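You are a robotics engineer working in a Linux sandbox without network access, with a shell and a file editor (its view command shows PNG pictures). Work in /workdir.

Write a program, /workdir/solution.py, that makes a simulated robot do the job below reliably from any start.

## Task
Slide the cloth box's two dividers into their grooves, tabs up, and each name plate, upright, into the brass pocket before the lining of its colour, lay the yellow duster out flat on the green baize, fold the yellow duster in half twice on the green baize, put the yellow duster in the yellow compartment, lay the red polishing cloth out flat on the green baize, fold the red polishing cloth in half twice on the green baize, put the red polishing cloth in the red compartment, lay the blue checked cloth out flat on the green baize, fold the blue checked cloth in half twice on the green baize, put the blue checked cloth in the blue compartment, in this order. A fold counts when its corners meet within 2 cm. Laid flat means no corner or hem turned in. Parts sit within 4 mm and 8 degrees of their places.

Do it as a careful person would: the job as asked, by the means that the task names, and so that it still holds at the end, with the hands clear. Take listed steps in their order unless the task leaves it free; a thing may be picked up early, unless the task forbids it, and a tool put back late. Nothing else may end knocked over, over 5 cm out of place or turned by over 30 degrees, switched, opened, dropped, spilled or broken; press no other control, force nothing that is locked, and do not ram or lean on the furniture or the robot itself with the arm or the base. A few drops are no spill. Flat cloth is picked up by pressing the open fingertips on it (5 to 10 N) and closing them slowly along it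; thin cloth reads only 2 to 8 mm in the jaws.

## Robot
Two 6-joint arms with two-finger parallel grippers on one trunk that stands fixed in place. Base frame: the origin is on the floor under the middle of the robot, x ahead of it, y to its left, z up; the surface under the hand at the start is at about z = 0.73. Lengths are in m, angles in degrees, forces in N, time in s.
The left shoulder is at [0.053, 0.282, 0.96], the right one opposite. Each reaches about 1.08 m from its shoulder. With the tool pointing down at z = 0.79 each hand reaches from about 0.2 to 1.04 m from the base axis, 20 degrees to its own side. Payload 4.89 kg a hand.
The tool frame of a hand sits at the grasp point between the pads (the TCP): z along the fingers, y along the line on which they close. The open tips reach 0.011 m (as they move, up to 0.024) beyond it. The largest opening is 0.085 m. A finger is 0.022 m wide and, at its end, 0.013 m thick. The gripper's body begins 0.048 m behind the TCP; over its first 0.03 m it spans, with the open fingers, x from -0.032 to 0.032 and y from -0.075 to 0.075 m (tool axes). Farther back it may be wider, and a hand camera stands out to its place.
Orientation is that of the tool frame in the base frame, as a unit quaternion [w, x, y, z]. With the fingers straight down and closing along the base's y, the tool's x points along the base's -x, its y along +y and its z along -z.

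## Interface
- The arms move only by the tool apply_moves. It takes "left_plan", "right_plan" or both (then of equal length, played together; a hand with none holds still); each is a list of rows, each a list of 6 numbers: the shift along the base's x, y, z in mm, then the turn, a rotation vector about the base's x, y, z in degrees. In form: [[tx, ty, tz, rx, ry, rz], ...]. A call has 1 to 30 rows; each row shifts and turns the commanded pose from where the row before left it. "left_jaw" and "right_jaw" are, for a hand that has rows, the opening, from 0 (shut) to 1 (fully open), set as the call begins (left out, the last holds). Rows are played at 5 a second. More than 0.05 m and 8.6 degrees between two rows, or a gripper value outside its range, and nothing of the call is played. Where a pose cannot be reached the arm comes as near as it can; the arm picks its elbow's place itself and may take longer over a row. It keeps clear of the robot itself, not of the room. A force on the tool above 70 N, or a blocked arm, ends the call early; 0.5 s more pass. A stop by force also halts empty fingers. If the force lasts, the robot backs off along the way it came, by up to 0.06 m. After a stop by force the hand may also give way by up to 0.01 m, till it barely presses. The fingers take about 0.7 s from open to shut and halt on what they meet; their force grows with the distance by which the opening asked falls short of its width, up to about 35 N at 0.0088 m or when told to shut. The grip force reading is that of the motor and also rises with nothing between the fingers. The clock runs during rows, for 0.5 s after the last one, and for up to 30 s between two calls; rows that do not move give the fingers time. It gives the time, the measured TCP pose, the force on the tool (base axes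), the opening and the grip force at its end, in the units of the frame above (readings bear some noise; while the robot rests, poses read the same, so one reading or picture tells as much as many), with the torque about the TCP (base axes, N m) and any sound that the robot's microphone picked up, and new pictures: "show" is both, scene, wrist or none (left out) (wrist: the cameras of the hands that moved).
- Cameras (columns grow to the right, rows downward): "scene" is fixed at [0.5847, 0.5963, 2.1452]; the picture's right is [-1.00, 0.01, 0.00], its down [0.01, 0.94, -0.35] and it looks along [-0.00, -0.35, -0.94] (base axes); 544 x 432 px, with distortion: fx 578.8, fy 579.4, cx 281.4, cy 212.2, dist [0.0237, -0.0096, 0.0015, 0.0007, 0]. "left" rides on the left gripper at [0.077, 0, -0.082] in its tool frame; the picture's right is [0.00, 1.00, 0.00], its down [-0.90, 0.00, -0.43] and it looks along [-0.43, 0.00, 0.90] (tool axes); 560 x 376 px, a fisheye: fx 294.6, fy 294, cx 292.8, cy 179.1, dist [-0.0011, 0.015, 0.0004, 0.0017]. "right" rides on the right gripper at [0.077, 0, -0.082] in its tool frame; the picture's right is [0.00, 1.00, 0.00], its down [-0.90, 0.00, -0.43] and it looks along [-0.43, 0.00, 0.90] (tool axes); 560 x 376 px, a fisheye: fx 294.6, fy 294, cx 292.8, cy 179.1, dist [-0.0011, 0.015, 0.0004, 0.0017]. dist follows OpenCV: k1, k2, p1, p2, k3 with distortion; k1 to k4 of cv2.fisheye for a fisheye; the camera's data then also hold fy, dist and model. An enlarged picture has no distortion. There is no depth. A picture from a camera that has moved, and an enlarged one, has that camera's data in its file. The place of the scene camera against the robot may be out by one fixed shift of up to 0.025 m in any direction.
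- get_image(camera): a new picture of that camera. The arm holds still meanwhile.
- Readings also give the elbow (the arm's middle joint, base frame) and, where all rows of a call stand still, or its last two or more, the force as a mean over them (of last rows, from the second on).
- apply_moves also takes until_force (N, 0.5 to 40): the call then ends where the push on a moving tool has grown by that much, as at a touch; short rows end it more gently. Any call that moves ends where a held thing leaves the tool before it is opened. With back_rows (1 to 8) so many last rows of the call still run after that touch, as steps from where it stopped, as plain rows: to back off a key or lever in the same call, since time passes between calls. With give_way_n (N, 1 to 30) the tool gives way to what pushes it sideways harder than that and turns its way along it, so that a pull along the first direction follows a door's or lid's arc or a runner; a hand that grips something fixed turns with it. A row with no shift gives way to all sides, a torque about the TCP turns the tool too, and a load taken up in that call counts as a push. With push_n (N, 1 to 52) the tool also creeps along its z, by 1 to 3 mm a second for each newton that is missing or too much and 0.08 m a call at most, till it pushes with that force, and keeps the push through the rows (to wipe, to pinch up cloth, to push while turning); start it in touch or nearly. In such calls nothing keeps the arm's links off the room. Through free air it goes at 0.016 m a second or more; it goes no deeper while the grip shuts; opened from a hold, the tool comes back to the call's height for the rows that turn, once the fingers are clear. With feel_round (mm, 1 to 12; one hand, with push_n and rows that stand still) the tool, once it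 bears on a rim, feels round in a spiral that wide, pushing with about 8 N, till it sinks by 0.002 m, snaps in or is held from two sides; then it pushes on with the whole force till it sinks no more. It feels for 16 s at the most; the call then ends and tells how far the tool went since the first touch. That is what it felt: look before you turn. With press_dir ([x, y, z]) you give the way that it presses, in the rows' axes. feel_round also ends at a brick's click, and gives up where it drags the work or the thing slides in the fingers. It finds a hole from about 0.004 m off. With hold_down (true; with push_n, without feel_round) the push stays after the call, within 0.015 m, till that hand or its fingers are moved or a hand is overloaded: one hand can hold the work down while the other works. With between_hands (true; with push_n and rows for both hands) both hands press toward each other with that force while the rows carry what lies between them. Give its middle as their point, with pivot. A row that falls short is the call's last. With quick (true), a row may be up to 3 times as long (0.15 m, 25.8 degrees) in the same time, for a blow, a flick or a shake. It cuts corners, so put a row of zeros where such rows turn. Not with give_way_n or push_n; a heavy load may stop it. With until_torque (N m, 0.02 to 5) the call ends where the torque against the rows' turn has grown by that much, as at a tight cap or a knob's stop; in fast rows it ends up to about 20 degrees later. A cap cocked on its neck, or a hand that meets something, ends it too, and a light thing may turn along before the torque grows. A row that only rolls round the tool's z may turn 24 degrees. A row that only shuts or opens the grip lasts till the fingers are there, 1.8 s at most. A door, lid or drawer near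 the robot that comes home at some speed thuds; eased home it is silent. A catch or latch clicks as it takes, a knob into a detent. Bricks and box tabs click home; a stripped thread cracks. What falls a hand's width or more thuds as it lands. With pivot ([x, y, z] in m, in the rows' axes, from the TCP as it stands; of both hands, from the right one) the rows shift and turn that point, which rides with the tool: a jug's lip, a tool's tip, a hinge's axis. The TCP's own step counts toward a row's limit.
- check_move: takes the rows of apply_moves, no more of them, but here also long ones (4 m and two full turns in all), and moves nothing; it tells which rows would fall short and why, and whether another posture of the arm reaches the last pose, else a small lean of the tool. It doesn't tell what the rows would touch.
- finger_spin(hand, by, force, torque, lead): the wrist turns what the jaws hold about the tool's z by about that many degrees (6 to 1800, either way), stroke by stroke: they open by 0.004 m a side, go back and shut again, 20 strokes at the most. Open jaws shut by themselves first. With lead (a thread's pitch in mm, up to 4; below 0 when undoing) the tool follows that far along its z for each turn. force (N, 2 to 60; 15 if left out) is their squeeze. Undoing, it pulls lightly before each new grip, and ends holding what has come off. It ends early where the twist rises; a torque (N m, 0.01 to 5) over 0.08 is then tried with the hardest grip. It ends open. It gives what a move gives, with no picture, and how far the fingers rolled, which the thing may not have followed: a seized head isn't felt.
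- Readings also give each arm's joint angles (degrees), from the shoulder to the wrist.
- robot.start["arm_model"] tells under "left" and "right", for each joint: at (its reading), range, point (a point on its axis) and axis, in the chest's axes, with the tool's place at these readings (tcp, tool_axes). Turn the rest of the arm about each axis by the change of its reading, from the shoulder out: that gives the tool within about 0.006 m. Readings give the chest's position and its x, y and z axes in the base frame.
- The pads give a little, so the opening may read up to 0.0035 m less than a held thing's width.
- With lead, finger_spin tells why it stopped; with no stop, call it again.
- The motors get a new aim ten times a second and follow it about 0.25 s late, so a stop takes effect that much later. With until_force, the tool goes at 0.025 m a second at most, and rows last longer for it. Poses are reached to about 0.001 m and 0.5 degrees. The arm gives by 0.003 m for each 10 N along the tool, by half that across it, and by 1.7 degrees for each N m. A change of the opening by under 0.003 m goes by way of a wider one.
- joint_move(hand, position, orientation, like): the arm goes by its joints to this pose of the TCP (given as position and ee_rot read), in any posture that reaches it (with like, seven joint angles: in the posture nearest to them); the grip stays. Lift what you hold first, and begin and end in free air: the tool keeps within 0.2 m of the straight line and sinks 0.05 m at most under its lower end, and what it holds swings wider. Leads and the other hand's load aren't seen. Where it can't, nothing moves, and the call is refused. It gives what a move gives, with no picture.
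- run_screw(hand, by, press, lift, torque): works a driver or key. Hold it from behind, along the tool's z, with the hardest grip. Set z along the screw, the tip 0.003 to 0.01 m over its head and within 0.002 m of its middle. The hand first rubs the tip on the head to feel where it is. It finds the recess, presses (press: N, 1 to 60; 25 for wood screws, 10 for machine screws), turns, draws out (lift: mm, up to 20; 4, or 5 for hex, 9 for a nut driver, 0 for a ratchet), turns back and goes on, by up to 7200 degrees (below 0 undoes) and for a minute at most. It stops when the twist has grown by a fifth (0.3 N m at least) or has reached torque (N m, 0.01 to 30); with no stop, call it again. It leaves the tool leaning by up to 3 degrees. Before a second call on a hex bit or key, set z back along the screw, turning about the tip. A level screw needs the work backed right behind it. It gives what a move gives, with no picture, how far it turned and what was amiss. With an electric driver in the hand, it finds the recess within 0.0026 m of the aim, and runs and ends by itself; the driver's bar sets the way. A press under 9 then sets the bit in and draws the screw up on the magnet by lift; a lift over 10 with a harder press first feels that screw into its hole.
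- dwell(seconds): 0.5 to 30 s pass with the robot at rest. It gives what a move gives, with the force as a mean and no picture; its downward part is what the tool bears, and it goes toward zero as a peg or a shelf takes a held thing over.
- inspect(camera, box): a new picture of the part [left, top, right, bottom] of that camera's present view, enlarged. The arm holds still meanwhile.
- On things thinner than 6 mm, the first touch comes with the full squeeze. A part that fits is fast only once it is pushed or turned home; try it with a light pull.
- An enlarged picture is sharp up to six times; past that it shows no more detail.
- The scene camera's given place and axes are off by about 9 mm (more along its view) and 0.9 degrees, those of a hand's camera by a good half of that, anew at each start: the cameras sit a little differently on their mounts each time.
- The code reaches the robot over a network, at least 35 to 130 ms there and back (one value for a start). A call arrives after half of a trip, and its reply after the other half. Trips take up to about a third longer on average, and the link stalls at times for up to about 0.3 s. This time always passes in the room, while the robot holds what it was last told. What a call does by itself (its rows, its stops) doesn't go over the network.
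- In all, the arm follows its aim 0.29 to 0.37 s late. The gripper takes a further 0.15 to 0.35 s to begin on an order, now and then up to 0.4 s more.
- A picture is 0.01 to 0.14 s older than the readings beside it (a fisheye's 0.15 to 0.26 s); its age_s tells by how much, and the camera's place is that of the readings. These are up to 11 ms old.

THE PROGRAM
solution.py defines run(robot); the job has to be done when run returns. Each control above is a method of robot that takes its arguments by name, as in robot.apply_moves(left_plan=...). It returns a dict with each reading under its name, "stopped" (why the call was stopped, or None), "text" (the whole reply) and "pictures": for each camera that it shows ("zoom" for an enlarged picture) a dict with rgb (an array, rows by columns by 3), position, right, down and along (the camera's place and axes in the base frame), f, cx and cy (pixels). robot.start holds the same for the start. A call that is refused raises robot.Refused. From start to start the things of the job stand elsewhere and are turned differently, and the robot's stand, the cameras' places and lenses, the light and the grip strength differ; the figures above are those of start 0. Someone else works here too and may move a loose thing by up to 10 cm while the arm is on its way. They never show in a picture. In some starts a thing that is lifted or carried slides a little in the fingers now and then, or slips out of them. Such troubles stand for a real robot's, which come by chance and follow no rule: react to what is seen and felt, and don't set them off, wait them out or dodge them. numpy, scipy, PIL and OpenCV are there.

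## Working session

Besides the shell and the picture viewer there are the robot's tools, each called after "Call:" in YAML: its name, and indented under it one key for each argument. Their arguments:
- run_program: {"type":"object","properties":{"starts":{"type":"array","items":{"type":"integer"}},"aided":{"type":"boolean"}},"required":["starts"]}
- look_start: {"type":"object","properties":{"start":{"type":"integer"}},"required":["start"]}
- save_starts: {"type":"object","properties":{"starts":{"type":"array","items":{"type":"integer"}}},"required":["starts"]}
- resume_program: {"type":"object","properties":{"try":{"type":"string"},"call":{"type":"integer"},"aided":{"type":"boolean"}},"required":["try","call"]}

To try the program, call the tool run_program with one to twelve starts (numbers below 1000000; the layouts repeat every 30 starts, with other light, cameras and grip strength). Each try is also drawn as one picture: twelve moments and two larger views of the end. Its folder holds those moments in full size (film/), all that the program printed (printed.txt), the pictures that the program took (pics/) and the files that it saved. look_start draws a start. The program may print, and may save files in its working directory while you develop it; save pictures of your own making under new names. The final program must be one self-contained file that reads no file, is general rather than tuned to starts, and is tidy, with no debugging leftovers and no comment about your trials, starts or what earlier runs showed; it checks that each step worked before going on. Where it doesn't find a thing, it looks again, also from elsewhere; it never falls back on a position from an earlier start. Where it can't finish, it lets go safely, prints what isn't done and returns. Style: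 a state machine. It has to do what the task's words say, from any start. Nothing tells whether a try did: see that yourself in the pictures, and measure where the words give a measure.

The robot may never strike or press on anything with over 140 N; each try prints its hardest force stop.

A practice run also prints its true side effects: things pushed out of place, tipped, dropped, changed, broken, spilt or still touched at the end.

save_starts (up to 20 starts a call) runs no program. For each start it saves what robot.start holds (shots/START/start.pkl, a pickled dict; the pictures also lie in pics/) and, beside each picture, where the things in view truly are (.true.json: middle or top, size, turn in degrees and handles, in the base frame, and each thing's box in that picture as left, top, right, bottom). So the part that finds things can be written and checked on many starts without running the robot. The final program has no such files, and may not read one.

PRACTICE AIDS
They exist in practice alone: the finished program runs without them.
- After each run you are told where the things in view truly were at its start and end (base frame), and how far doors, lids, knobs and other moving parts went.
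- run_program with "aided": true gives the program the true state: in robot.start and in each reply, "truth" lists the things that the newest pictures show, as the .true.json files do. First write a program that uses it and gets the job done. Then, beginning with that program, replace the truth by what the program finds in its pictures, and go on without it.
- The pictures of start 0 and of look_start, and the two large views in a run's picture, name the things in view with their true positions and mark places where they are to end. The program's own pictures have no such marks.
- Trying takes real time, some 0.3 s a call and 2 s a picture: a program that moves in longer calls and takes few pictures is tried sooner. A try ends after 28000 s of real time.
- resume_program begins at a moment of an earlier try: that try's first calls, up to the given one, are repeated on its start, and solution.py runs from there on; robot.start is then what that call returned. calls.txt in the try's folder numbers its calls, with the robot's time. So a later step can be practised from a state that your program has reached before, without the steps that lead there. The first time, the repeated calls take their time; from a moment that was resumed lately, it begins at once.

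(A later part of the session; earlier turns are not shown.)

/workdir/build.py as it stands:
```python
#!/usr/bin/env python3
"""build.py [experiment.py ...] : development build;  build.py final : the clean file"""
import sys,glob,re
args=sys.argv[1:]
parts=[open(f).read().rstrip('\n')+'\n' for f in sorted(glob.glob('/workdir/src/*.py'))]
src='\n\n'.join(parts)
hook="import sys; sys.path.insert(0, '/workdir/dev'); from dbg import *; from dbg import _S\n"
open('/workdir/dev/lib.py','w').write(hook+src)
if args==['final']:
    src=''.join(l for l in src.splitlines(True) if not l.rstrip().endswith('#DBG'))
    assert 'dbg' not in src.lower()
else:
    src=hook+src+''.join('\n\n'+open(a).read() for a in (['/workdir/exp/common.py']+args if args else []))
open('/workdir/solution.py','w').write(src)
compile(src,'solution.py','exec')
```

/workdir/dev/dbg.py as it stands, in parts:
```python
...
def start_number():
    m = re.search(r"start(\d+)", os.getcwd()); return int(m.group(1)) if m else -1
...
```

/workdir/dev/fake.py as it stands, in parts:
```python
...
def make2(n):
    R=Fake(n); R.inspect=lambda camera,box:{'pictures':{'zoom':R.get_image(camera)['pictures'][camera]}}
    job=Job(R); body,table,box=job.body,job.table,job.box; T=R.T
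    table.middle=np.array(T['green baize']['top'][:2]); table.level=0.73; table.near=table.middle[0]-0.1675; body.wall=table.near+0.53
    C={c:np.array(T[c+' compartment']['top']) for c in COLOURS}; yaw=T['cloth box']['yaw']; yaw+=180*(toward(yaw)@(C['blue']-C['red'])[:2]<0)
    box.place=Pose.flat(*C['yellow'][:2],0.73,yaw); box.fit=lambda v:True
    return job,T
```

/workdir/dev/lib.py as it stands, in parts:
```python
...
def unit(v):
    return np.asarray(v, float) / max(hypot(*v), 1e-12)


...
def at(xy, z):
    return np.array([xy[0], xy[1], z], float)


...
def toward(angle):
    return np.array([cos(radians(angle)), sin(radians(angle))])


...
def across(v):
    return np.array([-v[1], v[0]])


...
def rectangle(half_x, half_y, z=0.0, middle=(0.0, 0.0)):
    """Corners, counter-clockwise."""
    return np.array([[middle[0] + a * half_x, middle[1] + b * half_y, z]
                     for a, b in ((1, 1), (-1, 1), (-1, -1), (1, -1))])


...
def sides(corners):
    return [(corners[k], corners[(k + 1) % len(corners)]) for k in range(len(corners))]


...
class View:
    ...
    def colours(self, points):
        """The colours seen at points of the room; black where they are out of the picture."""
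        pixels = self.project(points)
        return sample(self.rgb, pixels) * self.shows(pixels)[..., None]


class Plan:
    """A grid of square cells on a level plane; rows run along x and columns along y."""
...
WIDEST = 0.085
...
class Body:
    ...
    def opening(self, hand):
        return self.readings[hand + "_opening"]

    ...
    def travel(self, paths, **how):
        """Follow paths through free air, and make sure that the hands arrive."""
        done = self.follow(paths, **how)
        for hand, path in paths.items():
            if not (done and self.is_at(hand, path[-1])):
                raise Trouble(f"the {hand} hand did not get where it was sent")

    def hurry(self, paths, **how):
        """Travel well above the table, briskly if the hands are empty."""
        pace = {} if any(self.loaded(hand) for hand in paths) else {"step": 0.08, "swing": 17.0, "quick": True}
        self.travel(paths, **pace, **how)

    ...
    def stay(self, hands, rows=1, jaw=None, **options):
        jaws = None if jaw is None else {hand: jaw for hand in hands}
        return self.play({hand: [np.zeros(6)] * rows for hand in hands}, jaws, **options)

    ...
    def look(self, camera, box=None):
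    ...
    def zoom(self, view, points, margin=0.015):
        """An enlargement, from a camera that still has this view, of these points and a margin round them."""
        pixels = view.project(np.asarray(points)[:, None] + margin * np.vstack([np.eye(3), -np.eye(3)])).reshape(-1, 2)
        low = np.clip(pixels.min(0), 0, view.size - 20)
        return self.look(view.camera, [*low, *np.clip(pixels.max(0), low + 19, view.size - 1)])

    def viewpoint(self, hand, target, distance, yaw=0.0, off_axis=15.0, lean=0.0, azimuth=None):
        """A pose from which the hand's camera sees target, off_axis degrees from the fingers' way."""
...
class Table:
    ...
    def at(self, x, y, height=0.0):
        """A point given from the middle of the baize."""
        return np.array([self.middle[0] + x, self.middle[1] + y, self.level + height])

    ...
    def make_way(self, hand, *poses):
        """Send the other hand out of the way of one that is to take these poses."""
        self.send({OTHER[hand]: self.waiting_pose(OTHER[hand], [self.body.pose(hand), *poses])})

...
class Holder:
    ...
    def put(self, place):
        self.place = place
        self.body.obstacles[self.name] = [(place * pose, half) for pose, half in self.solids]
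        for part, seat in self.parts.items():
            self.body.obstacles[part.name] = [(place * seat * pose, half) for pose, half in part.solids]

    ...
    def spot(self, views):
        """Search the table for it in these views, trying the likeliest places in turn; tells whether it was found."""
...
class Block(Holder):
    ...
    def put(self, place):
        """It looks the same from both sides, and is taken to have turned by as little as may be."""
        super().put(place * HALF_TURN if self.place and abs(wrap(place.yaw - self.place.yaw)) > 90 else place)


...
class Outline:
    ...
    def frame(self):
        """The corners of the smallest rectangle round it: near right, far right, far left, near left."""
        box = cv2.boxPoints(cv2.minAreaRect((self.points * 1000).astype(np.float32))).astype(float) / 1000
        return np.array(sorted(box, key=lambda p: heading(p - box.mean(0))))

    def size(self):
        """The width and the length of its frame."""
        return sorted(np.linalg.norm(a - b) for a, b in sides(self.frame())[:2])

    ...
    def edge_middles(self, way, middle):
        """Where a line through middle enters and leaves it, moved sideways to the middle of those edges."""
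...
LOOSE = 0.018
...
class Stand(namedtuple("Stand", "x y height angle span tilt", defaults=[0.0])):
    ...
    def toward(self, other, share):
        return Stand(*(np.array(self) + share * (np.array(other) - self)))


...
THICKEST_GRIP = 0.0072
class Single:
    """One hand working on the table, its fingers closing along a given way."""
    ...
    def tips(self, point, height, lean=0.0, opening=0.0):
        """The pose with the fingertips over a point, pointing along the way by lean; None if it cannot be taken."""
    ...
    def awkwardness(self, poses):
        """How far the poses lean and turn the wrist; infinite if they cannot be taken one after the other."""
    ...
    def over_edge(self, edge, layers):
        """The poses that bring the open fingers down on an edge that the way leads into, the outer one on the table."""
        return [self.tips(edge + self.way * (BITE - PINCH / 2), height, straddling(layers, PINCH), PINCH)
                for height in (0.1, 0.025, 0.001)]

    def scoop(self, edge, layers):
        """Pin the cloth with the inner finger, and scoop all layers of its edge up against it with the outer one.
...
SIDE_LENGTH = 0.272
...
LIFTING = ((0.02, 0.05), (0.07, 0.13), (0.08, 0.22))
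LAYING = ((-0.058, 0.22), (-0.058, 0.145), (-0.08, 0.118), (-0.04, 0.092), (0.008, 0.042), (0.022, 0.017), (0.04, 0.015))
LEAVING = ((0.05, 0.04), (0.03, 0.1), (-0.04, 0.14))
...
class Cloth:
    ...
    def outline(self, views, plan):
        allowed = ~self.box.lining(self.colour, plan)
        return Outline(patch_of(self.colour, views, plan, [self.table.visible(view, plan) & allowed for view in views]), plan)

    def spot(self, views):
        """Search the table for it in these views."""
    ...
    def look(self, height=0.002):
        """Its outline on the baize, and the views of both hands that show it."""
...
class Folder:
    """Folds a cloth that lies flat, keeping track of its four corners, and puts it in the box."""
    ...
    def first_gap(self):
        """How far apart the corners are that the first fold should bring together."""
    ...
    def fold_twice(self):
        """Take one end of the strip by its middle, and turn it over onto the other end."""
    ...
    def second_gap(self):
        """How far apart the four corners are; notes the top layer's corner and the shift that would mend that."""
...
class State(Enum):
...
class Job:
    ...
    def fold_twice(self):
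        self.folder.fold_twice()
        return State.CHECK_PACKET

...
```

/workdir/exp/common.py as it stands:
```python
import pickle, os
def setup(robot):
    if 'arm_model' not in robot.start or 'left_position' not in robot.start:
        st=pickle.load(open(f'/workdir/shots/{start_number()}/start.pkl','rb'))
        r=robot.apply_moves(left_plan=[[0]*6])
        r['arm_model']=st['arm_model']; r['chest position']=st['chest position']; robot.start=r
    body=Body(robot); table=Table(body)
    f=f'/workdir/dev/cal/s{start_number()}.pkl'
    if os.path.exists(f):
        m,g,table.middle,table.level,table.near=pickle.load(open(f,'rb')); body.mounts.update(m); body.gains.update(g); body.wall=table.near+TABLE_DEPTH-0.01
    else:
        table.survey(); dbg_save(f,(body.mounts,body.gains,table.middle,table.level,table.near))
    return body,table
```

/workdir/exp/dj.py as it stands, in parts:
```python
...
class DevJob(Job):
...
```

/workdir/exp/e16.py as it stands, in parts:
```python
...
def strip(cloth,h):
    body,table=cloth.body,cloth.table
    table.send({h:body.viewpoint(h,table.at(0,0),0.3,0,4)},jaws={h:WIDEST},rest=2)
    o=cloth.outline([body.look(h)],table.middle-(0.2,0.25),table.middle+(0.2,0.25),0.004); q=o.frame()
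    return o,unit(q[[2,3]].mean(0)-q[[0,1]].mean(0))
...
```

```bash
cd /workdir; cat > exp/e27.py <<'EOF'
SEED=100
class LayJob(DevJob):
    def stow(self):
        global BITE,PINCH,THICKEST_GRIP
        f,body,table,c=self.folder,self.body,self.table,self.thing; way=toward(0); into=f.way; hand='left'
        sg=np.sign(across(into)[0]); spot=table.at(-0.035,0.315); n=0
        while body.readings['t']<self.cap:
            kind=self.kinds[self.k%len(self.kinds)]; self.k+=1; n+=1
            BITE,PINCH=(0.046,0.058) if kind=='B' else (0.032,0.044); THICKEST_GRIP=0.02
            off=0.018 if kind=='O' else 0; side=sg*across(-way)
            laying=((-0.058,0.22),(-0.058,0.135),(-0.08,0.106),(-0.045,0.08),(-0.003,0.038),(0.009,0.017),(0.026,0.015),(0.045,0.04),(0.03,0.1)) if kind=='B' else LAYING+LEAVING[:2]
            lat=[0.022,0.022,0.024,-0.012,0.008,0,0,0,0] if kind=='Z' else [off]*9
            leans=[55,50,48,42,30,24,24,24,24] if kind=='L' else [20]*9
            hinge=f.whole.edge_middles(into,f.whole.frame().mean(axis=0))[0]+off*sg*across(into); opts=[]
            for q in (90,-90):
                t=Single(body,table,hand,into,q); l=Single(body,table,hand,way,-q,-0.006)
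                up=[t.tips(hinge+into*(BITE+far),h) for far,h in LIFTING]; down=[l.tips(spot[:2]+way*far+side*y,h,a,LOOSE) for (far,h),y,a in zip(laying,lat,leans)]
                opts.append((t.awkwardness(t.over_edge(hinge,3)+up+down),t,up,down,q))
            cost,t,up,down,q=min(opts,key=lambda o:o[0])
            try:
                if cost==np.inf:
                    dbg('NOWAY',kind); self.noway+=1
                    if self.noway>6: return State.DONE
                    continue
                table.make_way(hand,*down); t.scoop(hinge,3); grip=body.opening(hand)
            finally: BITE,PINCH,THICKEST_GRIP=0.032,0.044,0.0072
            body.travel({hand:up},step=0.03); body.travel({hand:down[:1]},step=0.035,rest=2)
            body.travel({hand:down[1:3]},step=0.02)
            body.travel({hand:down[3:7]},step=0.01,until_force=10); body.stay([hand],1,jaw=LOOSE); body.travel({hand:down[7:]},step=0.02)
            body.hurry({hand:[body.viewpoint(hand,spot,0.27,-q,10)]},jaws={hand:WIDEST},rest=2)
            v=body.zoom(body.look(hand),rectangle(0.1,0.1,table.level,spot[:2]))
            f.whole=c.outline([v],Plan(spot[:2]-0.12,spot[:2]+0.12,table.level+0.004,0.001)); c.middle=f.whole.middle
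            plan=Plan(f.whole.middle-0.095,f.whole.middle+0.095,table.level+0.004,0.0008)
            im=np.uint8(np.clip(v.colours(plan.points)*1.15,0,255))[::-1,::-1,::-1]
            cv2.imwrite(f'dbg/lay_{self.k:03d}{kind}_{n}_{grip*1000:.1f}.jpg',im if side[1]<0 else im[:,::-1])
            dbg('CARRIED',self.k,kind,round(grip,4),np.array(f.whole.size()),round(f.whole.area,4))
            if not np.all(np.abs(np.array(f.whole.size())-SIDE_LENGTH/2)<0.035): return State.FETCH
            into=min((unit(b-a) for a,b in sides(f.whole.frame())),key=lambda w:w@way)
        return State.DONE
    def fallback_from(self,state,trouble):
        return State.FETCH if state is State.STOW else DevJob.fallback_from(self,state,trouble)
def run(robot):
    S=start_number(); _S['lenient']=True
    j=LayJob(robot); j.kinds='UOZLB'; j.kinds=j.kinds if S%2 else 'UZBOL'; j.k=S; j.noway=0; j.rigid=False; j.rotate=False; j.cap=680
    j.run()
EOF
python3 build.py exp/dj.py exp/e27.py; cd dev; cat > t_e27.py <<'EOF'
from fake import *
import os
from multiprocessing import Pool
os.makedirs('/tmp/e27/dbg',exist_ok=True); os.chdir('/tmp/e27')
exec(open('/workdir/exp/dj.py').read(),L.__dict__); exec(open('/workdir/exp/e27.py').read(),L.__dict__)
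def one(n):
    job,T=make2(n); job.__class__=L.LayJob; R=job.body.robot; m=job.table.middle; out=[]; job.box.put(job.box.place); job.to_do=job.cloths; c=job.thing
    L.dbg=lambda *a: out.append(a[0][0]+str(a[1] if a[0]=='NOWAY' else a[2])) if a[0] in('NOWAY','CARRIED') else None; L.dbg_outline=lambda *a:None
    sq=lambda x0,x1,y0,y1:np.array([(x0,y0),(x1,y0),(x1,y1),(x0,y1)])+m
    def world(*a): R.polys=[(c.colour,sq(*a))]
    world(-0.136,0.136,-0.136,0.136); o,_=c.look(); f=job.folder=Folder(c,o); world(0,0.136,-0.136,0.136); f.first_gap(); f.fold_twice(); world(0,0.136,*((0,0.136) if f.end==0 else (-0.136,0))); f.second_gap()
    world(-0.103,0.033,0.247,0.383); job.kinds='UOZLB'; job.k=0; job.noway=0; job.cap=R.t+150; t0=R.t
    try: r=job.stow()
    except Trouble as e: r=e
    return f'{n} {np.round(m,2)} {r} {out} {R.t-t0:.0f}'
with Pool(2) as p:
    for l in p.map(one,[int(a) for a in sys.argv[1:]]): print(l)
EOF
python3 t_e27.py 0 2 4 9 11 12 16 17 21 26 27 10 1 5 6 8 13 14 15 18 20 22 23
```

```text
0 [0.62 0.04] State.DONE ['CU', 'CO', 'CZ', 'CL', 'CB', 'CU', 'CO'] 169
2 [ 0.57 -0.06] State.DONE ['CU', 'CO', 'CZ', 'CL', 'CB', 'CU', 'CO'] 169
4 [0.52 0.09] State.DONE ['CU', 'CO', 'CZ', 'NL', 'CB', 'CU', 'CO', 'CZ'] 169
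9 [0.57 0.04] State.DONE ['CU', 'CO', 'CZ', 'NL', 'CB', 'CU', 'CO', 'CZ'] 167
11 [ 0.47 -0.06] State.DONE ['CU', 'CO', 'CZ', 'NL', 'CB', 'CU', 'CO', 'CZ'] 168
12 [ 0.52 -0.06] State.DONE ['CU', 'CO', 'CZ', 'CL', 'CB', 'CU', 'CO'] 169
16 [ 0.62 -0.01] State.DONE ['CU', 'CO', 'CZ', 'CL', 'CB', 'CU', 'CO'] 171
17 [ 0.62 -0.11] State.DONE ['CU', 'CO', 'CZ', 'CL', 'CB', 'CU', 'CO'] 169
21 [0.62 0.04] State.DONE ['CU', 'CO', 'CZ', 'CL', 'CB', 'CU', 'CO'] 169
26 [ 0.57 -0.26] State.DONE ['NU', 'NO', 'NZ', 'NL', 'NB', 'NU', 'NO'] 0
27 [ 0.62 -0.01] State.DONE ['CU', 'CO', 'CZ', 'CL', 'CB', 'CU', 'CO'] 171
10 [0.52 0.09] State.DONE ['CU', 'CO', 'CZ', 'NL', 'CB', 'CU', 'CO', 'CZ'] 169
1 [ 0.62 -0.11] State.DONE ['CU', 'CO', 'CZ', 'CL', 'CB', 'CU', 'CO'] 169
5 [0.52 0.09] State.DONE ['CU', 'CO', 'CZ', 'NL', 'CB', 'CU', 'CO', 'CZ'] 169
6 [ 0.52 -0.06] State.DONE ['CU', 'CO', 'CZ', 'CL', 'CB', 'CU', 'CO'] 169
8 [0.52 0.09] State.DONE ['CU', 'CO', 'CZ', 'NL', 'CB', 'CU', 'CO', 'CZ'] 169
13 [ 0.62 -0.01] State.DONE ['CU', 'CO', 'CZ', 'CL', 'CB', 'CU', 'CO'] 171
14 [ 0.57 -0.16] State.DONE ['CU', 'CO', 'CZ', 'CL', 'CB', 'CU', 'CO'] 169
15 [ 0.52 -0.01] State.DONE ['CU', 'CO', 'CZ', 'NL', 'CB', 'CU', 'CO', 'CZ'] 170
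18 [ 0.62 -0.01] State.DONE ['CU', 'CO', 'CZ', 'CL', 'CB', 'CU', 'CO'] 171
20 [ 0.62 -0.01] State.DONE ['CU', 'CO', 'CZ', 'CL', 'CB', 'CU', 'CO'] 171
22 [ 0.52 -0.06] State.DONE ['CU', 'CO', 'CZ', 'CL', 'CB', 'CU', 'CO'] 169
23 [ 0.52 -0.06] State.DONE ['CU', 'CO', 'CZ', 'CL', 'CB', 'CU', 'CO'] 169
```

Call:
run_program:
  starts: [0,2,12,17,21,27,61,66,73,78,82,80]
  aided: true

```text
start 0: the program ran to its end; ended at 684 s after 447 calls; force stops 0; side effects: none; picture: runs/034_start0/film.png
truly, at the start (base frame, m): cloth box middle [0.885, -0.061, 0.755], turned -91.0 degrees; divider middle [0.816, -0.378, 0.768], turned -88.0 degrees; divider middle [0.818, -0.422, 0.768], turned -88.0 degrees; red name plate middle [0.58, -0.386, 0.766], turned -109.0 degrees; yellow name plate middle [0.625, -0.402, 0.766], turned -109.0 degrees; blue name plate middle [0.535, -0.37, 0.766], turned -109.0 degrees; yellow duster middle [0.57, 0.346, 0.747]; green baize top [0.618, 0.04, 0.73], turned -90.0 degrees; yellow compartment top [0.892, -0.061, 0.736], turned -91.0 degrees; red polishing cloth middle [0.835, 0.399, 0.746]; red compartment top [0.897, 0.115, 0.736], turned -91.0 degrees; blue checked cloth middle [0.592, -0.246, 0.744]; blue compartment top [0.888, -0.237, 0.736], turned -91.0 degrees; plate block middle [0.58, -0.386, 0.74], turned -109.0 degrees; slotted block middle [0.817, -0.4, 0.74], turned -88.0 degrees
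truly, at the end (base frame, m): cloth box middle [0.885, -0.061, 0.755], turned -91.0 degrees; divider middle [0.816, -0.378, 0.768], turned -88.0 degrees; divider middle [0.818, -0.422, 0.768], turned -88.0 degrees; red name plate middle [0.58, -0.386, 0.766], turned -109.0 degrees; yellow name plate middle [0.625, -0.402, 0.766], turned -109.0 degrees; blue name plate middle [0.535, -0.37, 0.766], turned -109.0 degrees; yellow duster middle [0.598, 0.353, 0.741]; green baize top [0.618, 0.04, 0.73], turned -90.0 degrees; yellow compartment top [0.892, -0.061, 0.736], turned -91.0 degrees; red polishing cloth middle [0.835, 0.399, 0.746]; red compartment top [0.897, 0.115, 0.736], turned -91.0 degrees; blue checked cloth middle [0.592, -0.246, 0.744]; blue compartment top [0.888, -0.237, 0.736], turned -91.0 degrees; plate block middle [0.58, -0.386, 0.74], turned -109.0 degrees; slotted block middle [0.817, -0.4, 0.74], turned -88.0 degrees

start 2: the program ran to its end; ended at 696 s after 449 calls; force stops 0; side effects: none; picture: runs/034_start2/film.png
truly, at the start (base frame, m): cloth box middle [0.83, -0.139, 0.755], turned -88.0 degrees; divider middle [0.765, -0.483, 0.768], turned -87.0 degrees; divider middle [0.767, -0.527, 0.768], turned -87.0 degrees; red name plate middle [0.522, -0.473, 0.766], turned -104.0 degrees; yellow name plate middle [0.568, -0.485, 0.766], turned -104.0 degrees; blue name plate middle [0.475, -0.462, 0.766], turned -104.0 degrees; yellow duster middle [0.49, 0.344, 0.746]; green baize top [0.568, -0.06, 0.73], turned -90.0 degrees; yellow compartment top [0.837, -0.139, 0.736], turned -88.0 degrees; red polishing cloth middle [0.8, 0.322, 0.746]; red compartment top [0.83, 0.037, 0.736], turned -88.0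 degrees; blue checked cloth middle [0.563, -0.331, 0.746]; blue compartment top [0.845, -0.315, 0.736], turned -88.0 degrees; plate block middle [0.522, -0.473, 0.74], turned -104.0 degrees; slotted block middle [0.766, -0.505, 0.74], turned -87.0 degrees
truly, at the end (base frame, m): cloth box middle [0.831, -0.139, 0.755], turned -88.0 degrees; divider middle [0.765, -0.483, 0.768], turned -87.0 degrees; divider middle [0.767, -0.527, 0.768], turned -87.0 degrees; red name plate middle [0.522, -0.473, 0.766], turned -104.0 degrees; yellow name plate middle [0.568, -0.485, 0.766], turned -104.0 degrees; blue name plate middle [0.475, -0.462, 0.766], turned -104.0 degrees; yellow duster middle [0.567, -0.066, 0.732]; green baize top [0.568, -0.06, 0.73], turned -90.0 degrees; yellow compartment top [0.838, -0.139, 0.736], turned -88.0 degrees; red polishing cloth middle [0.8, 0.322, 0.746]; red compartment top [0.83, 0.037, 0.736], turned -88.0 degrees; blue checked cloth middle [0.563, -0.331, 0.746]; blue compartment top [0.845, -0.315, 0.736], turned -88.0 degrees; slotted block middle [0.766, -0.505, 0.74], turned -87.0 degrees; plate block middle [0.522, -0.473, 0.74], turned -104.0 degrees

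start 12: the program ran to its end; ended at 690 s after 437 calls; force stops 0; side effects: none; picture: runs/034_start12/film.png
truly, at the start (base frame, m): cloth box middle [0.775, -0.135, 0.755], turned -91.0 degrees; divider middle [0.733, -0.467, 0.768], turned -100.0 degrees; divider middle [0.725, -0.511, 0.768], turned -100.0 degrees; red name plate middle [0.494, -0.454, 0.766], turned -122.0 degrees; yellow name plate middle [0.534, -0.479, 0.766], turned -122.0 degrees; blue name plate middle [0.453, -0.428, 0.766], turned -122.0 degrees; yellow duster middle [0.494, 0.265, 0.745]; green baize top [0.518, -0.06, 0.73], turned -90.0 degrees; yellow compartment top [0.782, -0.135, 0.736], turned -91.0 degrees; red polishing cloth middle [0.787, 0.284, 0.745]; red compartment top [0.785, 0.041, 0.736], turned -91.0 degrees; blue checked cloth middle [0.522, -0.349, 0.745]; blue compartment top [0.778, -0.311, 0.736], turned -91.0 degrees; plate block middle [0.494, -0.454, 0.74], turned -122.0 degrees; slotted block middle [0.729, -0.489, 0.74], turned -100.0 degrees
truly, at the end (base frame, m): cloth box middle [0.776, -0.135, 0.755], turned -91.0 degrees; divider middle [0.733, -0.467, 0.768], turned -100.0 degrees; divider middle [0.725, -0.511, 0.768], turned -100.0 degrees; red name plate middle [0.494, -0.454, 0.766], turned -122.0 degrees; yellow name plate middle [0.534, -0.479, 0.766], turned -122.0 degrees; blue name plate middle [0.453, -0.428, 0.766], turned -122.0 degrees; yellow duster middle [0.49, -0.095, 0.738]; green baize top [0.518, -0.06, 0.73], turned -90.0 degrees; yellow compartment top [0.782, -0.135, 0.736], turned -91.0 degrees; red polishing cloth middle [0.787, 0.284, 0.745]; red compartment top [0.785, 0.041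, 0.736], turned -91.0 degrees; blue checked cloth middle [0.522, -0.349, 0.745]; blue compartment top [0.78, -0.311, 0.736], turned -91.0 degrees; plate block middle [0.494, -0.454, 0.74], turned -122.0 degrees; slotted block middle [0.729, -0.489, 0.74], turned -100.0 degrees
SPREAD: the cloth was not caught by both hands

start 17: the program ran to its end; ended at 722 s after 501 calls; force stops 0; side effects: none; picture: runs/034_start17/film.png
truly, at the start (base frame, m): cloth box middle [0.893, -0.195, 0.755], turned -90.0 degrees; divider middle [0.764, -0.514, 0.768], turned -90.0 degrees; divider middle [0.764, -0.558, 0.768], turned -90.0 degrees; red name plate middle [0.567, -0.511, 0.766], turned -97.0 degrees; yellow name plate middle [0.615, -0.516, 0.766], turned -97.0 degrees; blue name plate middle [0.52, -0.505, 0.766], turned -97.0 degrees; yellow duster middle [0.563, 0.276, 0.746]; green baize top [0.618, -0.11, 0.73], turned -90.0 degrees; yellow compartment top [0.899, -0.195, 0.736], turned -90.0 degrees; red polishing cloth middle [0.852, 0.211, 0.747]; red compartment top [0.899, -0.019, 0.736], turned -90.0 degrees; blue checked cloth middle [0.612, -0.402, 0.745]; blue compartment top [0.899, -0.371, 0.736], turned -90.0 degrees; plate block middle [0.567, -0.511, 0.74], turned -97.0 degrees; slotted block middle [0.764, -0.536, 0.74], turned -90.0 degrees
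truly, at the end (base frame, m): cloth box middle [0.893, -0.195, 0.755], turned -90.0 degrees; divider middle [0.764, -0.514, 0.768], turned -90.0 degrees; divider middle [0.764, -0.558, 0.768], turned -90.0 degrees; red name plate middle [0.567, -0.511, 0.766], turned -97.0 degrees; yellow name plate middle [0.615, -0.516, 0.766], turned -97.0 degrees; blue name plate middle [0.52, -0.505, 0.766], turned -97.0 degrees; yellow duster middle [0.705, -0.184, 0.739]; green baize top [0.618, -0.11, 0.73], turned -90.0 degrees; yellow compartment top [0.899, -0.195, 0.736], turned -90.0 degrees; red polishing cloth middle [0.852, 0.211, 0.747]; red compartment top [0.899, -0.019, 0.736], turned -90.0 degrees; blue checked cloth middle [0.612, -0.402, 0.745]; blue compartment top [0.899, -0.371, 0.736], turned -90.0 degrees; slotted block middle [0.764, -0.536, 0.74], turned -90.0 degrees; plate block middle [0.567, -0.511, 0.74], turned -97.0 degrees

start 21: the program ran to its end; ended at 711 s after 466 calls; force stops 0; side effects: none; picture: runs/034_start21/film.png
truly, at the start (base frame, m): cloth box middle [0.882, -0.029, 0.755], turned -92.0 degrees; divider middle [0.812, -0.336, 0.768], turned -91.0 degrees; divider middle [0.812, -0.38, 0.768], turned -91.0 degrees; red name plate middle [0.567, -0.383, 0.766], turned -63.0 degrees; yellow name plate middle [0.609, -0.361, 0.766], turned -63.0 degrees; blue name plate middle [0.524, -0.405, 0.766], turned -63.0 degrees; yellow duster middle [0.589, 0.404, 0.744]; green baize top [0.618, 0.04, 0.73], turned -90.0 degrees; yellow compartment top [0.888, -0.029, 0.736], turned -92.0 degrees; red polishing cloth middle [0.862, 0.422, 0.745]; red compartment top [0.893, 0.147, 0.736], turned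 -92.0 degrees; blue checked cloth middle [0.59, -0.245, 0.749]; blue compartment top [0.884, -0.205, 0.736], turned -92.0 degrees; plate block middle [0.567, -0.383, 0.74], turned -63.0 degrees
truly, at the end (base frame, m): cloth box middle [0.882, -0.029, 0.755], turned -92.0 degrees; divider middle [0.812, -0.336, 0.768], turned -91.0 degrees; divider middle [0.812, -0.38, 0.768], turned -91.0 degrees; red name plate middle [0.567, -0.383, 0.766], turned -63.0 degrees; yellow name plate middle [0.609, -0.361, 0.766], turned -63.0 degrees; blue name plate middle [0.524, -0.405, 0.766], turned -63.0 degrees; yellow duster middle [0.632, 0.051, 0.733]; green baize top [0.618, 0.04, 0.73], turned -90.0 degrees; yellow compartment top [0.888, -0.029, 0.736], turned -92.0 degrees; red polishing cloth middle [0.862, 0.422, 0.745]; red compartment top [0.893, 0.147, 0.736], turned -92.0 degrees; blue checked cloth middle [0.59, -0.245, 0.749]; blue compartment top [0.884, -0.205, 0.736], turned -92.0 degrees; slotted block middle [0.812, -0.358, 0.74], turned -91.0 degrees; plate block middle [0.567, -0.383, 0.74], turned -63.0 degrees
SPREAD: the cloth was not caught by both hands

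start 27: the program ran to its end; ended at 696 s after 437 calls; force stops 0; side effects: none; picture: runs/034_start27/film.png
truly, at the start (base frame, m): cloth box middle [0.883, -0.072, 0.755], turned -88.0 degrees; divider middle [0.838, -0.425, 0.768], turned -83.0 degrees; divider middle [0.843, -0.469, 0.768], turned -83.0 degrees; red name plate middle [0.636, -0.42, 0.766], turned -55.0 degrees; yellow name plate middle [0.675, -0.393, 0.766], turned -55.0 degrees; blue name plate middle [0.597, -0.448, 0.766], turned -55.0 degrees; yellow duster middle [0.552, 0.397, 0.745]; green baize top [0.618, -0.01, 0.73], turned -90.0 degrees; yellow compartment top [0.89, -0.072, 0.736], turned -88.0 degrees; red polishing cloth middle [0.836, 0.317, 0.747]; red compartment top [0.882, 0.104, 0.736], turned -88.0 degrees; blue checked cloth middle [0.634, -0.297, 0.748]; blue compartment top [0.897, -0.248, 0.736], turned -88.0 degrees; plate block middle [0.636, -0.42, 0.74], turned -55.0 degrees; slotted block middle [0.84, -0.447, 0.74], turned -83.0 degrees
truly, at the end (base frame, m): cloth box middle [0.883, -0.072, 0.755], turned -88.0 degrees; divider middle [0.838, -0.425, 0.768], turned -83.0 degrees; divider middle [0.843, -0.469, 0.768], turned -83.0 degrees; red name plate middle [0.636, -0.42, 0.766], turned -55.0 degrees; yellow name plate middle [0.675, -0.393, 0.766], turned -55.0 degrees; blue name plate middle [0.597, -0.448, 0.766], turned -55.0 degrees; yellow duster middle [0.618, -0.011, 0.732]; green baize top [0.618, -0.01, 0.73], turned -90.0 degrees; yellow compartment top [0.89, -0.072, 0.736], turned -88.0 degrees; red polishing cloth middle [0.836, 0.317, 0.747]; red compartment top [0.882, 0.104, 0.736], turned -88.0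 degrees; blue checked cloth middle [0.634, -0.297, 0.748]; blue compartment top [0.897, -0.248, 0.736], turned -88.0 degrees; plate block middle [0.636, -0.42, 0.74], turned -55.0 degrees; slotted block middle [0.84, -0.447, 0.74], turned -83.0 degrees

start 61: the program ran to its end; ended at 690 s after 437 calls; force stops 0; side effects: none; picture: runs/034_start61/film.png
truly, at the start (base frame, m): cloth box middle [0.886, -0.194, 0.755], turned -89.0 degrees; divider middle [0.829, -0.519, 0.768], turned -82.0 degrees; divider middle [0.836, -0.562, 0.768], turned -82.0 degrees; red name plate middle [0.58, -0.53, 0.766], turned -99.0 degrees; yellow name plate middle [0.628, -0.538, 0.766], turned -99.0 degrees; blue name plate middle [0.533, -0.523, 0.766], turned -99.0 degrees; yellow duster middle [0.6, 0.272, 0.746]; green baize top [0.618, -0.11, 0.73], turned -90.0 degrees; yellow compartment top [0.893, -0.193, 0.736], turned -89.0 degrees; red polishing cloth middle [0.848, 0.239, 0.747]; red compartment top [0.89, -0.017, 0.736], turned -89.0 degrees; blue checked cloth middle [0.639, -0.41, 0.754]; blue compartment top [0.896, -0.369, 0.736], turned -89.0 degrees; plate block middle [0.58, -0.53, 0.74], turned -99.0 degrees; slotted block middle [0.832, -0.541, 0.74], turned -82.0 degrees
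truly, at the end (base frame, m): cloth box middle [0.886, -0.194, 0.755], turned -89.0 degrees; divider middle [0.829, -0.519, 0.768], turned -82.0 degrees; divider middle [0.836, -0.562, 0.768], turned -82.0 degrees; red name plate middle [0.58, -0.53, 0.766], turned -99.0 degrees; yellow name plate middle [0.628, -0.538, 0.766], turned -99.0 degrees; blue name plate middle [0.533, -0.523, 0.766], turned -99.0 degrees; yellow duster middle [0.617, -0.11, 0.733]; green baize top [0.618, -0.11, 0.73], turned -90.0 degrees; yellow compartment top [0.893, -0.193, 0.736], turned -89.0 degrees; red polishing cloth middle [0.848, 0.239, 0.747]; red compartment top [0.89, -0.017, 0.736], turned -89.0 degrees; blue checked cloth middle [0.639, -0.41, 0.754]; blue compartment top [0.896, -0.369, 0.736], turned -89.0 degrees; slotted block middle [0.832, -0.541, 0.74], turned -82.0 degrees; plate block middle [0.58, -0.53, 0.74], turned -99.0 degrees

start 66: the program ran to its end; ended at 701 s after 478 calls; force stops 0; side effects: none; picture: runs/034_start66/film.png
truly, at the start (base frame, m): cloth box middle [0.785, -0.163, 0.755], turned -91.0 degrees; divider middle [0.698, -0.486, 0.768], turned -84.0 degrees; divider middle [0.703, -0.529, 0.768], turned -84.0 degrees; red name plate middle [0.508, -0.443, 0.766], turned -92.0 degrees; yellow name plate middle [0.556, -0.445, 0.766], turned -92.0 degrees; blue name plate middle [0.462, -0.441, 0.766], turned -92.0 degrees; yellow duster middle [0.527, 0.243, 0.747]; green baize top [0.518, -0.06, 0.73], turned -90.0 degrees; yellow compartment top [0.792, -0.163, 0.736], turned -91.0 degrees; red polishing cloth middle [0.765, 0.269, 0.747]; red compartment top [0.794, 0.013, 0.736], turned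 -91.0 degrees; blue checked cloth middle [0.52, -0.345, 0.753]; blue compartment top [0.791, -0.339, 0.736], turned -91.0 degrees; slotted block middle [0.7, -0.507, 0.74], turned -84.0 degrees; plate block middle [0.508, -0.443, 0.74], turned -92.0 degrees
truly, at the end (base frame, m): cloth box middle [0.788, -0.162, 0.755], turned -91.0 degrees; divider middle [0.698, -0.486, 0.768], turned -84.0 degrees; divider middle [0.703, -0.529, 0.768], turned -84.0 degrees; red name plate middle [0.508, -0.443, 0.766], turned -92.0 degrees; yellow name plate middle [0.556, -0.445, 0.766], turned -92.0 degrees; blue name plate middle [0.462, -0.441, 0.766], turned -92.0 degrees; yellow duster middle [0.523, -0.058, 0.732]; green baize top [0.518, -0.06, 0.73], turned -90.0 degrees; yellow compartment top [0.794, -0.162, 0.736], turned -91.0 degrees; red polishing cloth middle [0.765, 0.269, 0.747]; red compartment top [0.797, 0.014, 0.736], turned -91.0 degrees; blue checked cloth middle [0.52, -0.345, 0.753]; blue compartment top [0.791, -0.338, 0.736], turned -91.0 degrees; plate block middle [0.508, -0.443, 0.74], turned -92.0 degrees

start 73: the program ran to its end; ended at 695 s after 466 calls; force stops 0; side effects: none; picture: runs/034_start73/film.png
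truly, at the start (base frame, m): cloth box middle [0.881, -0.099, 0.755], turned -89.0 degrees; divider middle [0.835, -0.447, 0.768], turned -91.0 degrees; divider middle [0.834, -0.491, 0.768], turned -91.0 degrees; red name plate middle [0.599, -0.395, 0.766], turned -104.0 degrees; yellow name plate middle [0.646, -0.406, 0.766], turned -104.0 degrees; blue name plate middle [0.553, -0.384, 0.766], turned -104.0 degrees; yellow duster middle [0.574, 0.331, 0.747]; green baize top [0.618, -0.01, 0.73], turned -90.0 degrees; yellow compartment top [0.888, -0.098, 0.736], turned -89.0 degrees; red polishing cloth middle [0.835, 0.371, 0.745]; red compartment top [0.883, 0.078, 0.736], turned -89.0 degrees; blue checked cloth middle [0.641, -0.282, 0.746]; blue compartment top [0.892, -0.274, 0.736], turned -89.0 degrees; plate block middle [0.599, -0.395, 0.74], turned -104.0 degrees; slotted block middle [0.834, -0.469, 0.74], turned -91.0 degrees
truly, at the end (base frame, m): cloth box middle [0.882, -0.099, 0.755], turned -89.0 degrees; divider middle [0.835, -0.447, 0.768], turned -91.0 degrees; divider middle [0.834, -0.491, 0.768], turned -91.0 degrees; red name plate middle [0.599, -0.395, 0.766], turned -104.0 degrees; yellow name plate middle [0.646, -0.406, 0.766], turned -104.0 degrees; blue name plate middle [0.553, -0.384, 0.766], turned -104.0 degrees; yellow duster middle [0.624, -0.012, 0.733]; green baize top [0.618, -0.01, 0.73], turned -90.0 degrees; yellow compartment top [0.889, -0.098, 0.736], turned -89.0 degrees; red polishing cloth middle [0.835, 0.371, 0.745]; red compartment top [0.885, 0.078, 0.736], turned -89.0 degrees; blue checked cloth middle [0.641, -0.282, 0.746]; blue compartment top [0.893, -0.274, 0.736], turned -89.0 degrees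; plate block middle [0.599, -0.395, 0.74], turned -104.0 degrees; slotted block middle [0.834, -0.469, 0.74], turned -91.0 degrees

start 78: the program ran to its end; ended at 702 s after 442 calls; force stops 0; side effects: none; picture: runs/034_start78/film.png
truly, at the start (base frame, m): cloth box middle [0.886, -0.092, 0.755], turned -91.0 degrees; divider middle [0.796, -0.434, 0.768], turned -82.0 degrees; divider middle [0.802, -0.477, 0.768], turned -82.0 degrees; red name plate middle [0.582, -0.428, 0.766], turned -78.0 degrees; yellow name plate middle [0.629, -0.418, 0.766], turned -78.0 degrees; blue name plate middle [0.535, -0.438, 0.766], turned -78.0 degrees; yellow duster middle [0.599, 0.364, 0.745]; green baize top [0.617, -0.01, 0.73], turned -90.0 degrees; yellow compartment top [0.892, -0.092, 0.736], turned -91.0 degrees; red polishing cloth middle [0.838, 0.369, 0.746]; red compartment top [0.896, 0.084, 0.736], turned -91.0 degrees; blue checked cloth middle [0.65, -0.326, 0.745]; blue compartment top [0.889, -0.268, 0.736], turned -91.0 degrees; plate block middle [0.582, -0.428, 0.74], turned -78.0 degrees; slotted block middle [0.799, -0.456, 0.74], turned -82.0 degrees
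truly, at the end (base frame, m): cloth box middle [0.887, -0.092, 0.755], turned -91.0 degrees; divider middle [0.796, -0.434, 0.768], turned -82.0 degrees; divider middle [0.802, -0.477, 0.768], turned -82.0 degrees; red name plate middle [0.582, -0.428, 0.766], turned -78.0 degrees; yellow name plate middle [0.629, -0.418, 0.766], turned -78.0 degrees; blue name plate middle [0.535, -0.438, 0.766], turned -78.0 degrees; yellow duster middle [0.649, -0.042, 0.733]; green baize top [0.617, -0.01, 0.73], turned -90.0 degrees; yellow compartment top [0.894, -0.092, 0.736], turned -91.0 degrees; red polishing cloth middle [0.838, 0.369, 0.746]; red compartment top [0.897, 0.084, 0.736], turned -91.0 degrees; blue checked cloth middle [0.65, -0.326, 0.745]; blue compartment top [0.891, -0.268, 0.736], turned -91.0 degrees; slotted block middle [0.799, -0.456, 0.74], turned -82.0 degrees; plate block middle [0.582, -0.428, 0.74], turned -78.0 degrees

start 82: the program ran to its end; ended at 695 s after 470 calls; force stops 0; side effects: none; picture: runs/034_start82/film.png
truly, at the start (base frame, m): cloth box middle [0.782, -0.131, 0.755], turned -92.0 degrees; divider middle [0.663, -0.459, 0.768], turned -93.0 degrees; divider middle [0.661, -0.503, 0.768], turned -93.0 degrees; red name plate middle [0.454, -0.485, 0.766], turned -75.0 degrees; yellow name plate middle [0.5, -0.472, 0.766], turned -75.0 degrees; blue name plate middle [0.407, -0.497, 0.766], turned -75.0 degrees; yellow duster middle [0.504, 0.33, 0.743]; green baize top [0.518, -0.06, 0.73], turned -90.0 degrees; yellow compartment top [0.788, -0.131, 0.736], turned -92.0 degrees; red polishing cloth middle [0.753, 0.325, 0.746]; red compartment top [0.796, 0.045, 0.736], turned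 -92.0 degrees; blue checked cloth middle [0.496, -0.359, 0.744]; blue compartment top [0.781, -0.307, 0.736], turned -92.0 degrees; slotted block middle [0.662, -0.481, 0.74], turned -93.0 degrees; plate block middle [0.454, -0.485, 0.74], turned -75.0 degrees
truly, at the end (base frame, m): cloth box middle [0.782, -0.131, 0.755], turned -92.0 degrees; divider middle [0.663, -0.459, 0.768], turned -93.0 degrees; divider middle [0.661, -0.503, 0.768], turned -93.0 degrees; yellow name plate middle [0.5, -0.472, 0.766], turned -75.0 degrees; yellow duster middle [0.519, -0.074, 0.732]; green baize top [0.518, -0.06, 0.73], turned -90.0 degrees; yellow compartment top [0.788, -0.131, 0.736], turned -92.0 degrees; red polishing cloth middle [0.753, 0.325, 0.746]; red compartment top [0.796, 0.045, 0.736], turned -92.0 degrees; blue checked cloth middle [0.496, -0.359, 0.744]; blue compartment top [0.781, -0.307, 0.736], turned -92.0 degrees; slotted block middle [0.662, -0.481, 0.74], turned -93.0 degrees; plate block middle [0.454, -0.485, 0.74], turned -75.0 degrees
FETCH: the heap was not caught
FETCH: the left hand did not get where it was sent

start 80: the program ran to its end; ended at 689 s after 481 calls; force stops 0; side effects: none; picture: runs/034_start80/film.png
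truly, at the start (base frame, m): cloth box middle [0.884, -0.1, 0.755], turned -92.0 degrees; divider middle [0.802, -0.428, 0.768], turned -92.0 degrees; divider middle [0.801, -0.472, 0.768], turned -92.0 degrees; red name plate middle [0.601, -0.444, 0.766], turned -94.0 degrees; yellow name plate middle [0.649, -0.447, 0.766], turned -94.0 degrees; blue name plate middle [0.554, -0.441, 0.766], turned -94.0 degrees; yellow duster middle [0.556, 0.335, 0.745]; green baize top [0.618, -0.01, 0.73], turned -90.0 degrees; yellow compartment top [0.891, -0.1, 0.736], turned -92.0 degrees; red polishing cloth middle [0.863, 0.335, 0.749]; red compartment top [0.895, 0.076, 0.736], turned -92.0 degrees; blue checked cloth middle [0.616, -0.322, 0.747]; blue compartment top [0.886, -0.276, 0.736], turned -92.0 degrees; plate block middle [0.601, -0.444, 0.74], turned -94.0 degrees; slotted block middle [0.802, -0.45, 0.74], turned -92.0 degrees
truly, at the end (base frame, m): cloth box middle [0.884, -0.1, 0.755], turned -92.0 degrees; divider middle [0.802, -0.428, 0.768], turned -92.0 degrees; divider middle [0.801, -0.472, 0.768], turned -92.0 degrees; red name plate middle [0.601, -0.444, 0.766], turned -94.0 degrees; yellow name plate middle [0.649, -0.447, 0.766], turned -94.0 degrees; blue name plate middle [0.554, -0.441, 0.766], turned -94.0 degrees; yellow duster middle [0.696, -0.01, 0.734]; green baize top [0.618, -0.01, 0.73], turned -90.0 degrees; yellow compartment top [0.891, -0.1, 0.736], turned -92.0 degrees; red polishing cloth middle [0.863, 0.335, 0.749]; red compartment top [0.895, 0.076, 0.736], turned -92.0 degrees; blue checked cloth middle [0.616, -0.322, 0.747]; blue compartment top [0.886, -0.276, 0.736], turned -92.0 degrees; slotted block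 middle [0.802, -0.45, 0.74], turned -92.0 degrees; plate block middle [0.601, -0.444, 0.74], turned -94.0 degrees
```

```bash
cd /workdir; cat > dev/seq.py <<'EOF'
import sys,re,glob
for d in sorted(glob.glob(f'/workdir/runs/{sys.argv[1]}_start*')):
    o=[]
    for l in open(d+'/log.txt'):
        m=re.match(r'\[c(\d+) t(\d+) r\d+\] (.*)',l.strip())
        if not m: continue
        w=m.group(3).split()
        if w[0]=='grip': o.append('g%.1f'%(float(w[2])*1000))
        elif w[0].startswith('GAP'): o.append('%s=%.0f'%(w[0][3],float(w[1])*1000))
        elif w[0]=='CARRIED': o.append(f'<{w[2]}>')
        elif w[0] in('FLAT','NOWAY','BUG','BADSTOW'): o.append(f'{w[0]}@{m.group(2)}')
        elif w[0]=='TROUBLE': o.append(f'T({w[1]})@{m.group(2)}')
        elif w[0]=='STATE' and w[1] in('FETCH','GIVE_UP','LEAVE'): o.append(f'{w[1]}:{w[2][:1]}@{m.group(2)}')
    print(d.split('start')[1]+':',*o)
EOF
python3 dev/seq.py 034; python3 - <<'EOF'
import glob,cv2,numpy as np
T=[]
for d in sorted(glob.glob('runs/034_start*')):
  for f in sorted(glob.glob(d+'/dbg/lay_*.jpg')):
    t=cv2.resize(cv2.imread(f),(200,200)); cv2.putText(t,d.split('start')[1]+' '+f.split('lay_')[1][3:-4],(2,14),0,0.55,(0,0,255),2); T.append(t)
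print(len(T))
while len(T)%10: T.append(0*T[0])
cv2.imwrite('v/a.png',np.vstack([np.hstack(T[i:i+10]) for i in range(0,len(T),10)]))
EOF
```

```text
0: FETCH:y@17 FLAT@126 1=15 1=7 g5.3 2=9 2=9 g9.1 <U> FETCH:y@251 FLAT@505 1=6 g3.2 2=12 2=12 g3.1 <Z> g3.9 <B> g4.6 <O>
12: FETCH:y@15 T(SPREAD)@53 FLAT@169 1=8 g3.5 2=11 2=14 g5.2 <B> g8.1 <O> g7.8 <L> g5.1 <U> g9.3 <Z> g4.0 <B> g3.6 <O> g8.0 <L> FETCH:y@486
17: FETCH:y@16 FLAT@618 1=16 1=15 1=16 g7.8 g4.3
2: FETCH:y@16 FLAT@275 1=9 g6.4 2=17 2=11 g7.5 <B> g9.4 <O> g10.2 <L> g9.2 <U> FETCH:y@477
21: FETCH:y@15 T(SPREAD)@636
27: FETCH:y@16 FLAT@162 1=11 1=6 g7.3 g5.9 2=9 2=9 g9.7 <Z> g3.8 <L> g5.7 <B> FETCH:y@373
61: FETCH:y@16 FLAT@100 1=9 1=7 g7.7 g4.8 2=16 2=7 g3.2 <O> g3.9 <Z> g4.0 <L> g8.3 <B> g4.1 <U> g3.2 <O> g3.7 <Z> g3.3 <L> g4.5 <B> FETCH:y@474
66: FETCH:y@15 FLAT@181 1=7 g3.0 2=7 g10.0 <Z> FETCH:y@280
73: FETCH:y@17
78: FETCH:y@15 FLAT@108 1=9 1=12 g8.6 g10.4 g5.4 2=14 2=8 g4.6 <O> g7.5 <L> g7.0 <U> g3.9 <Z> g7.9 <B> g7.3 <O> g7.2 <L> g6.1 <U> g4.0 <Z> g4.0 <B> g3.1 <O> FETCH:y@558
80: FETCH:y@16 FLAT@182 1=12 1=11 g9.4 g2.8 2=16 2=12 g7.4 <U> FETCH:y@325 FLAT@445 1=25 1=21 1=21 1=22 FLAT@659
82: FETCH:y@16 T(FETCH)@37 FETCH:y@41 T(FETCH)@60 FETCH:y@63 FLAT@430 1=40
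41
```

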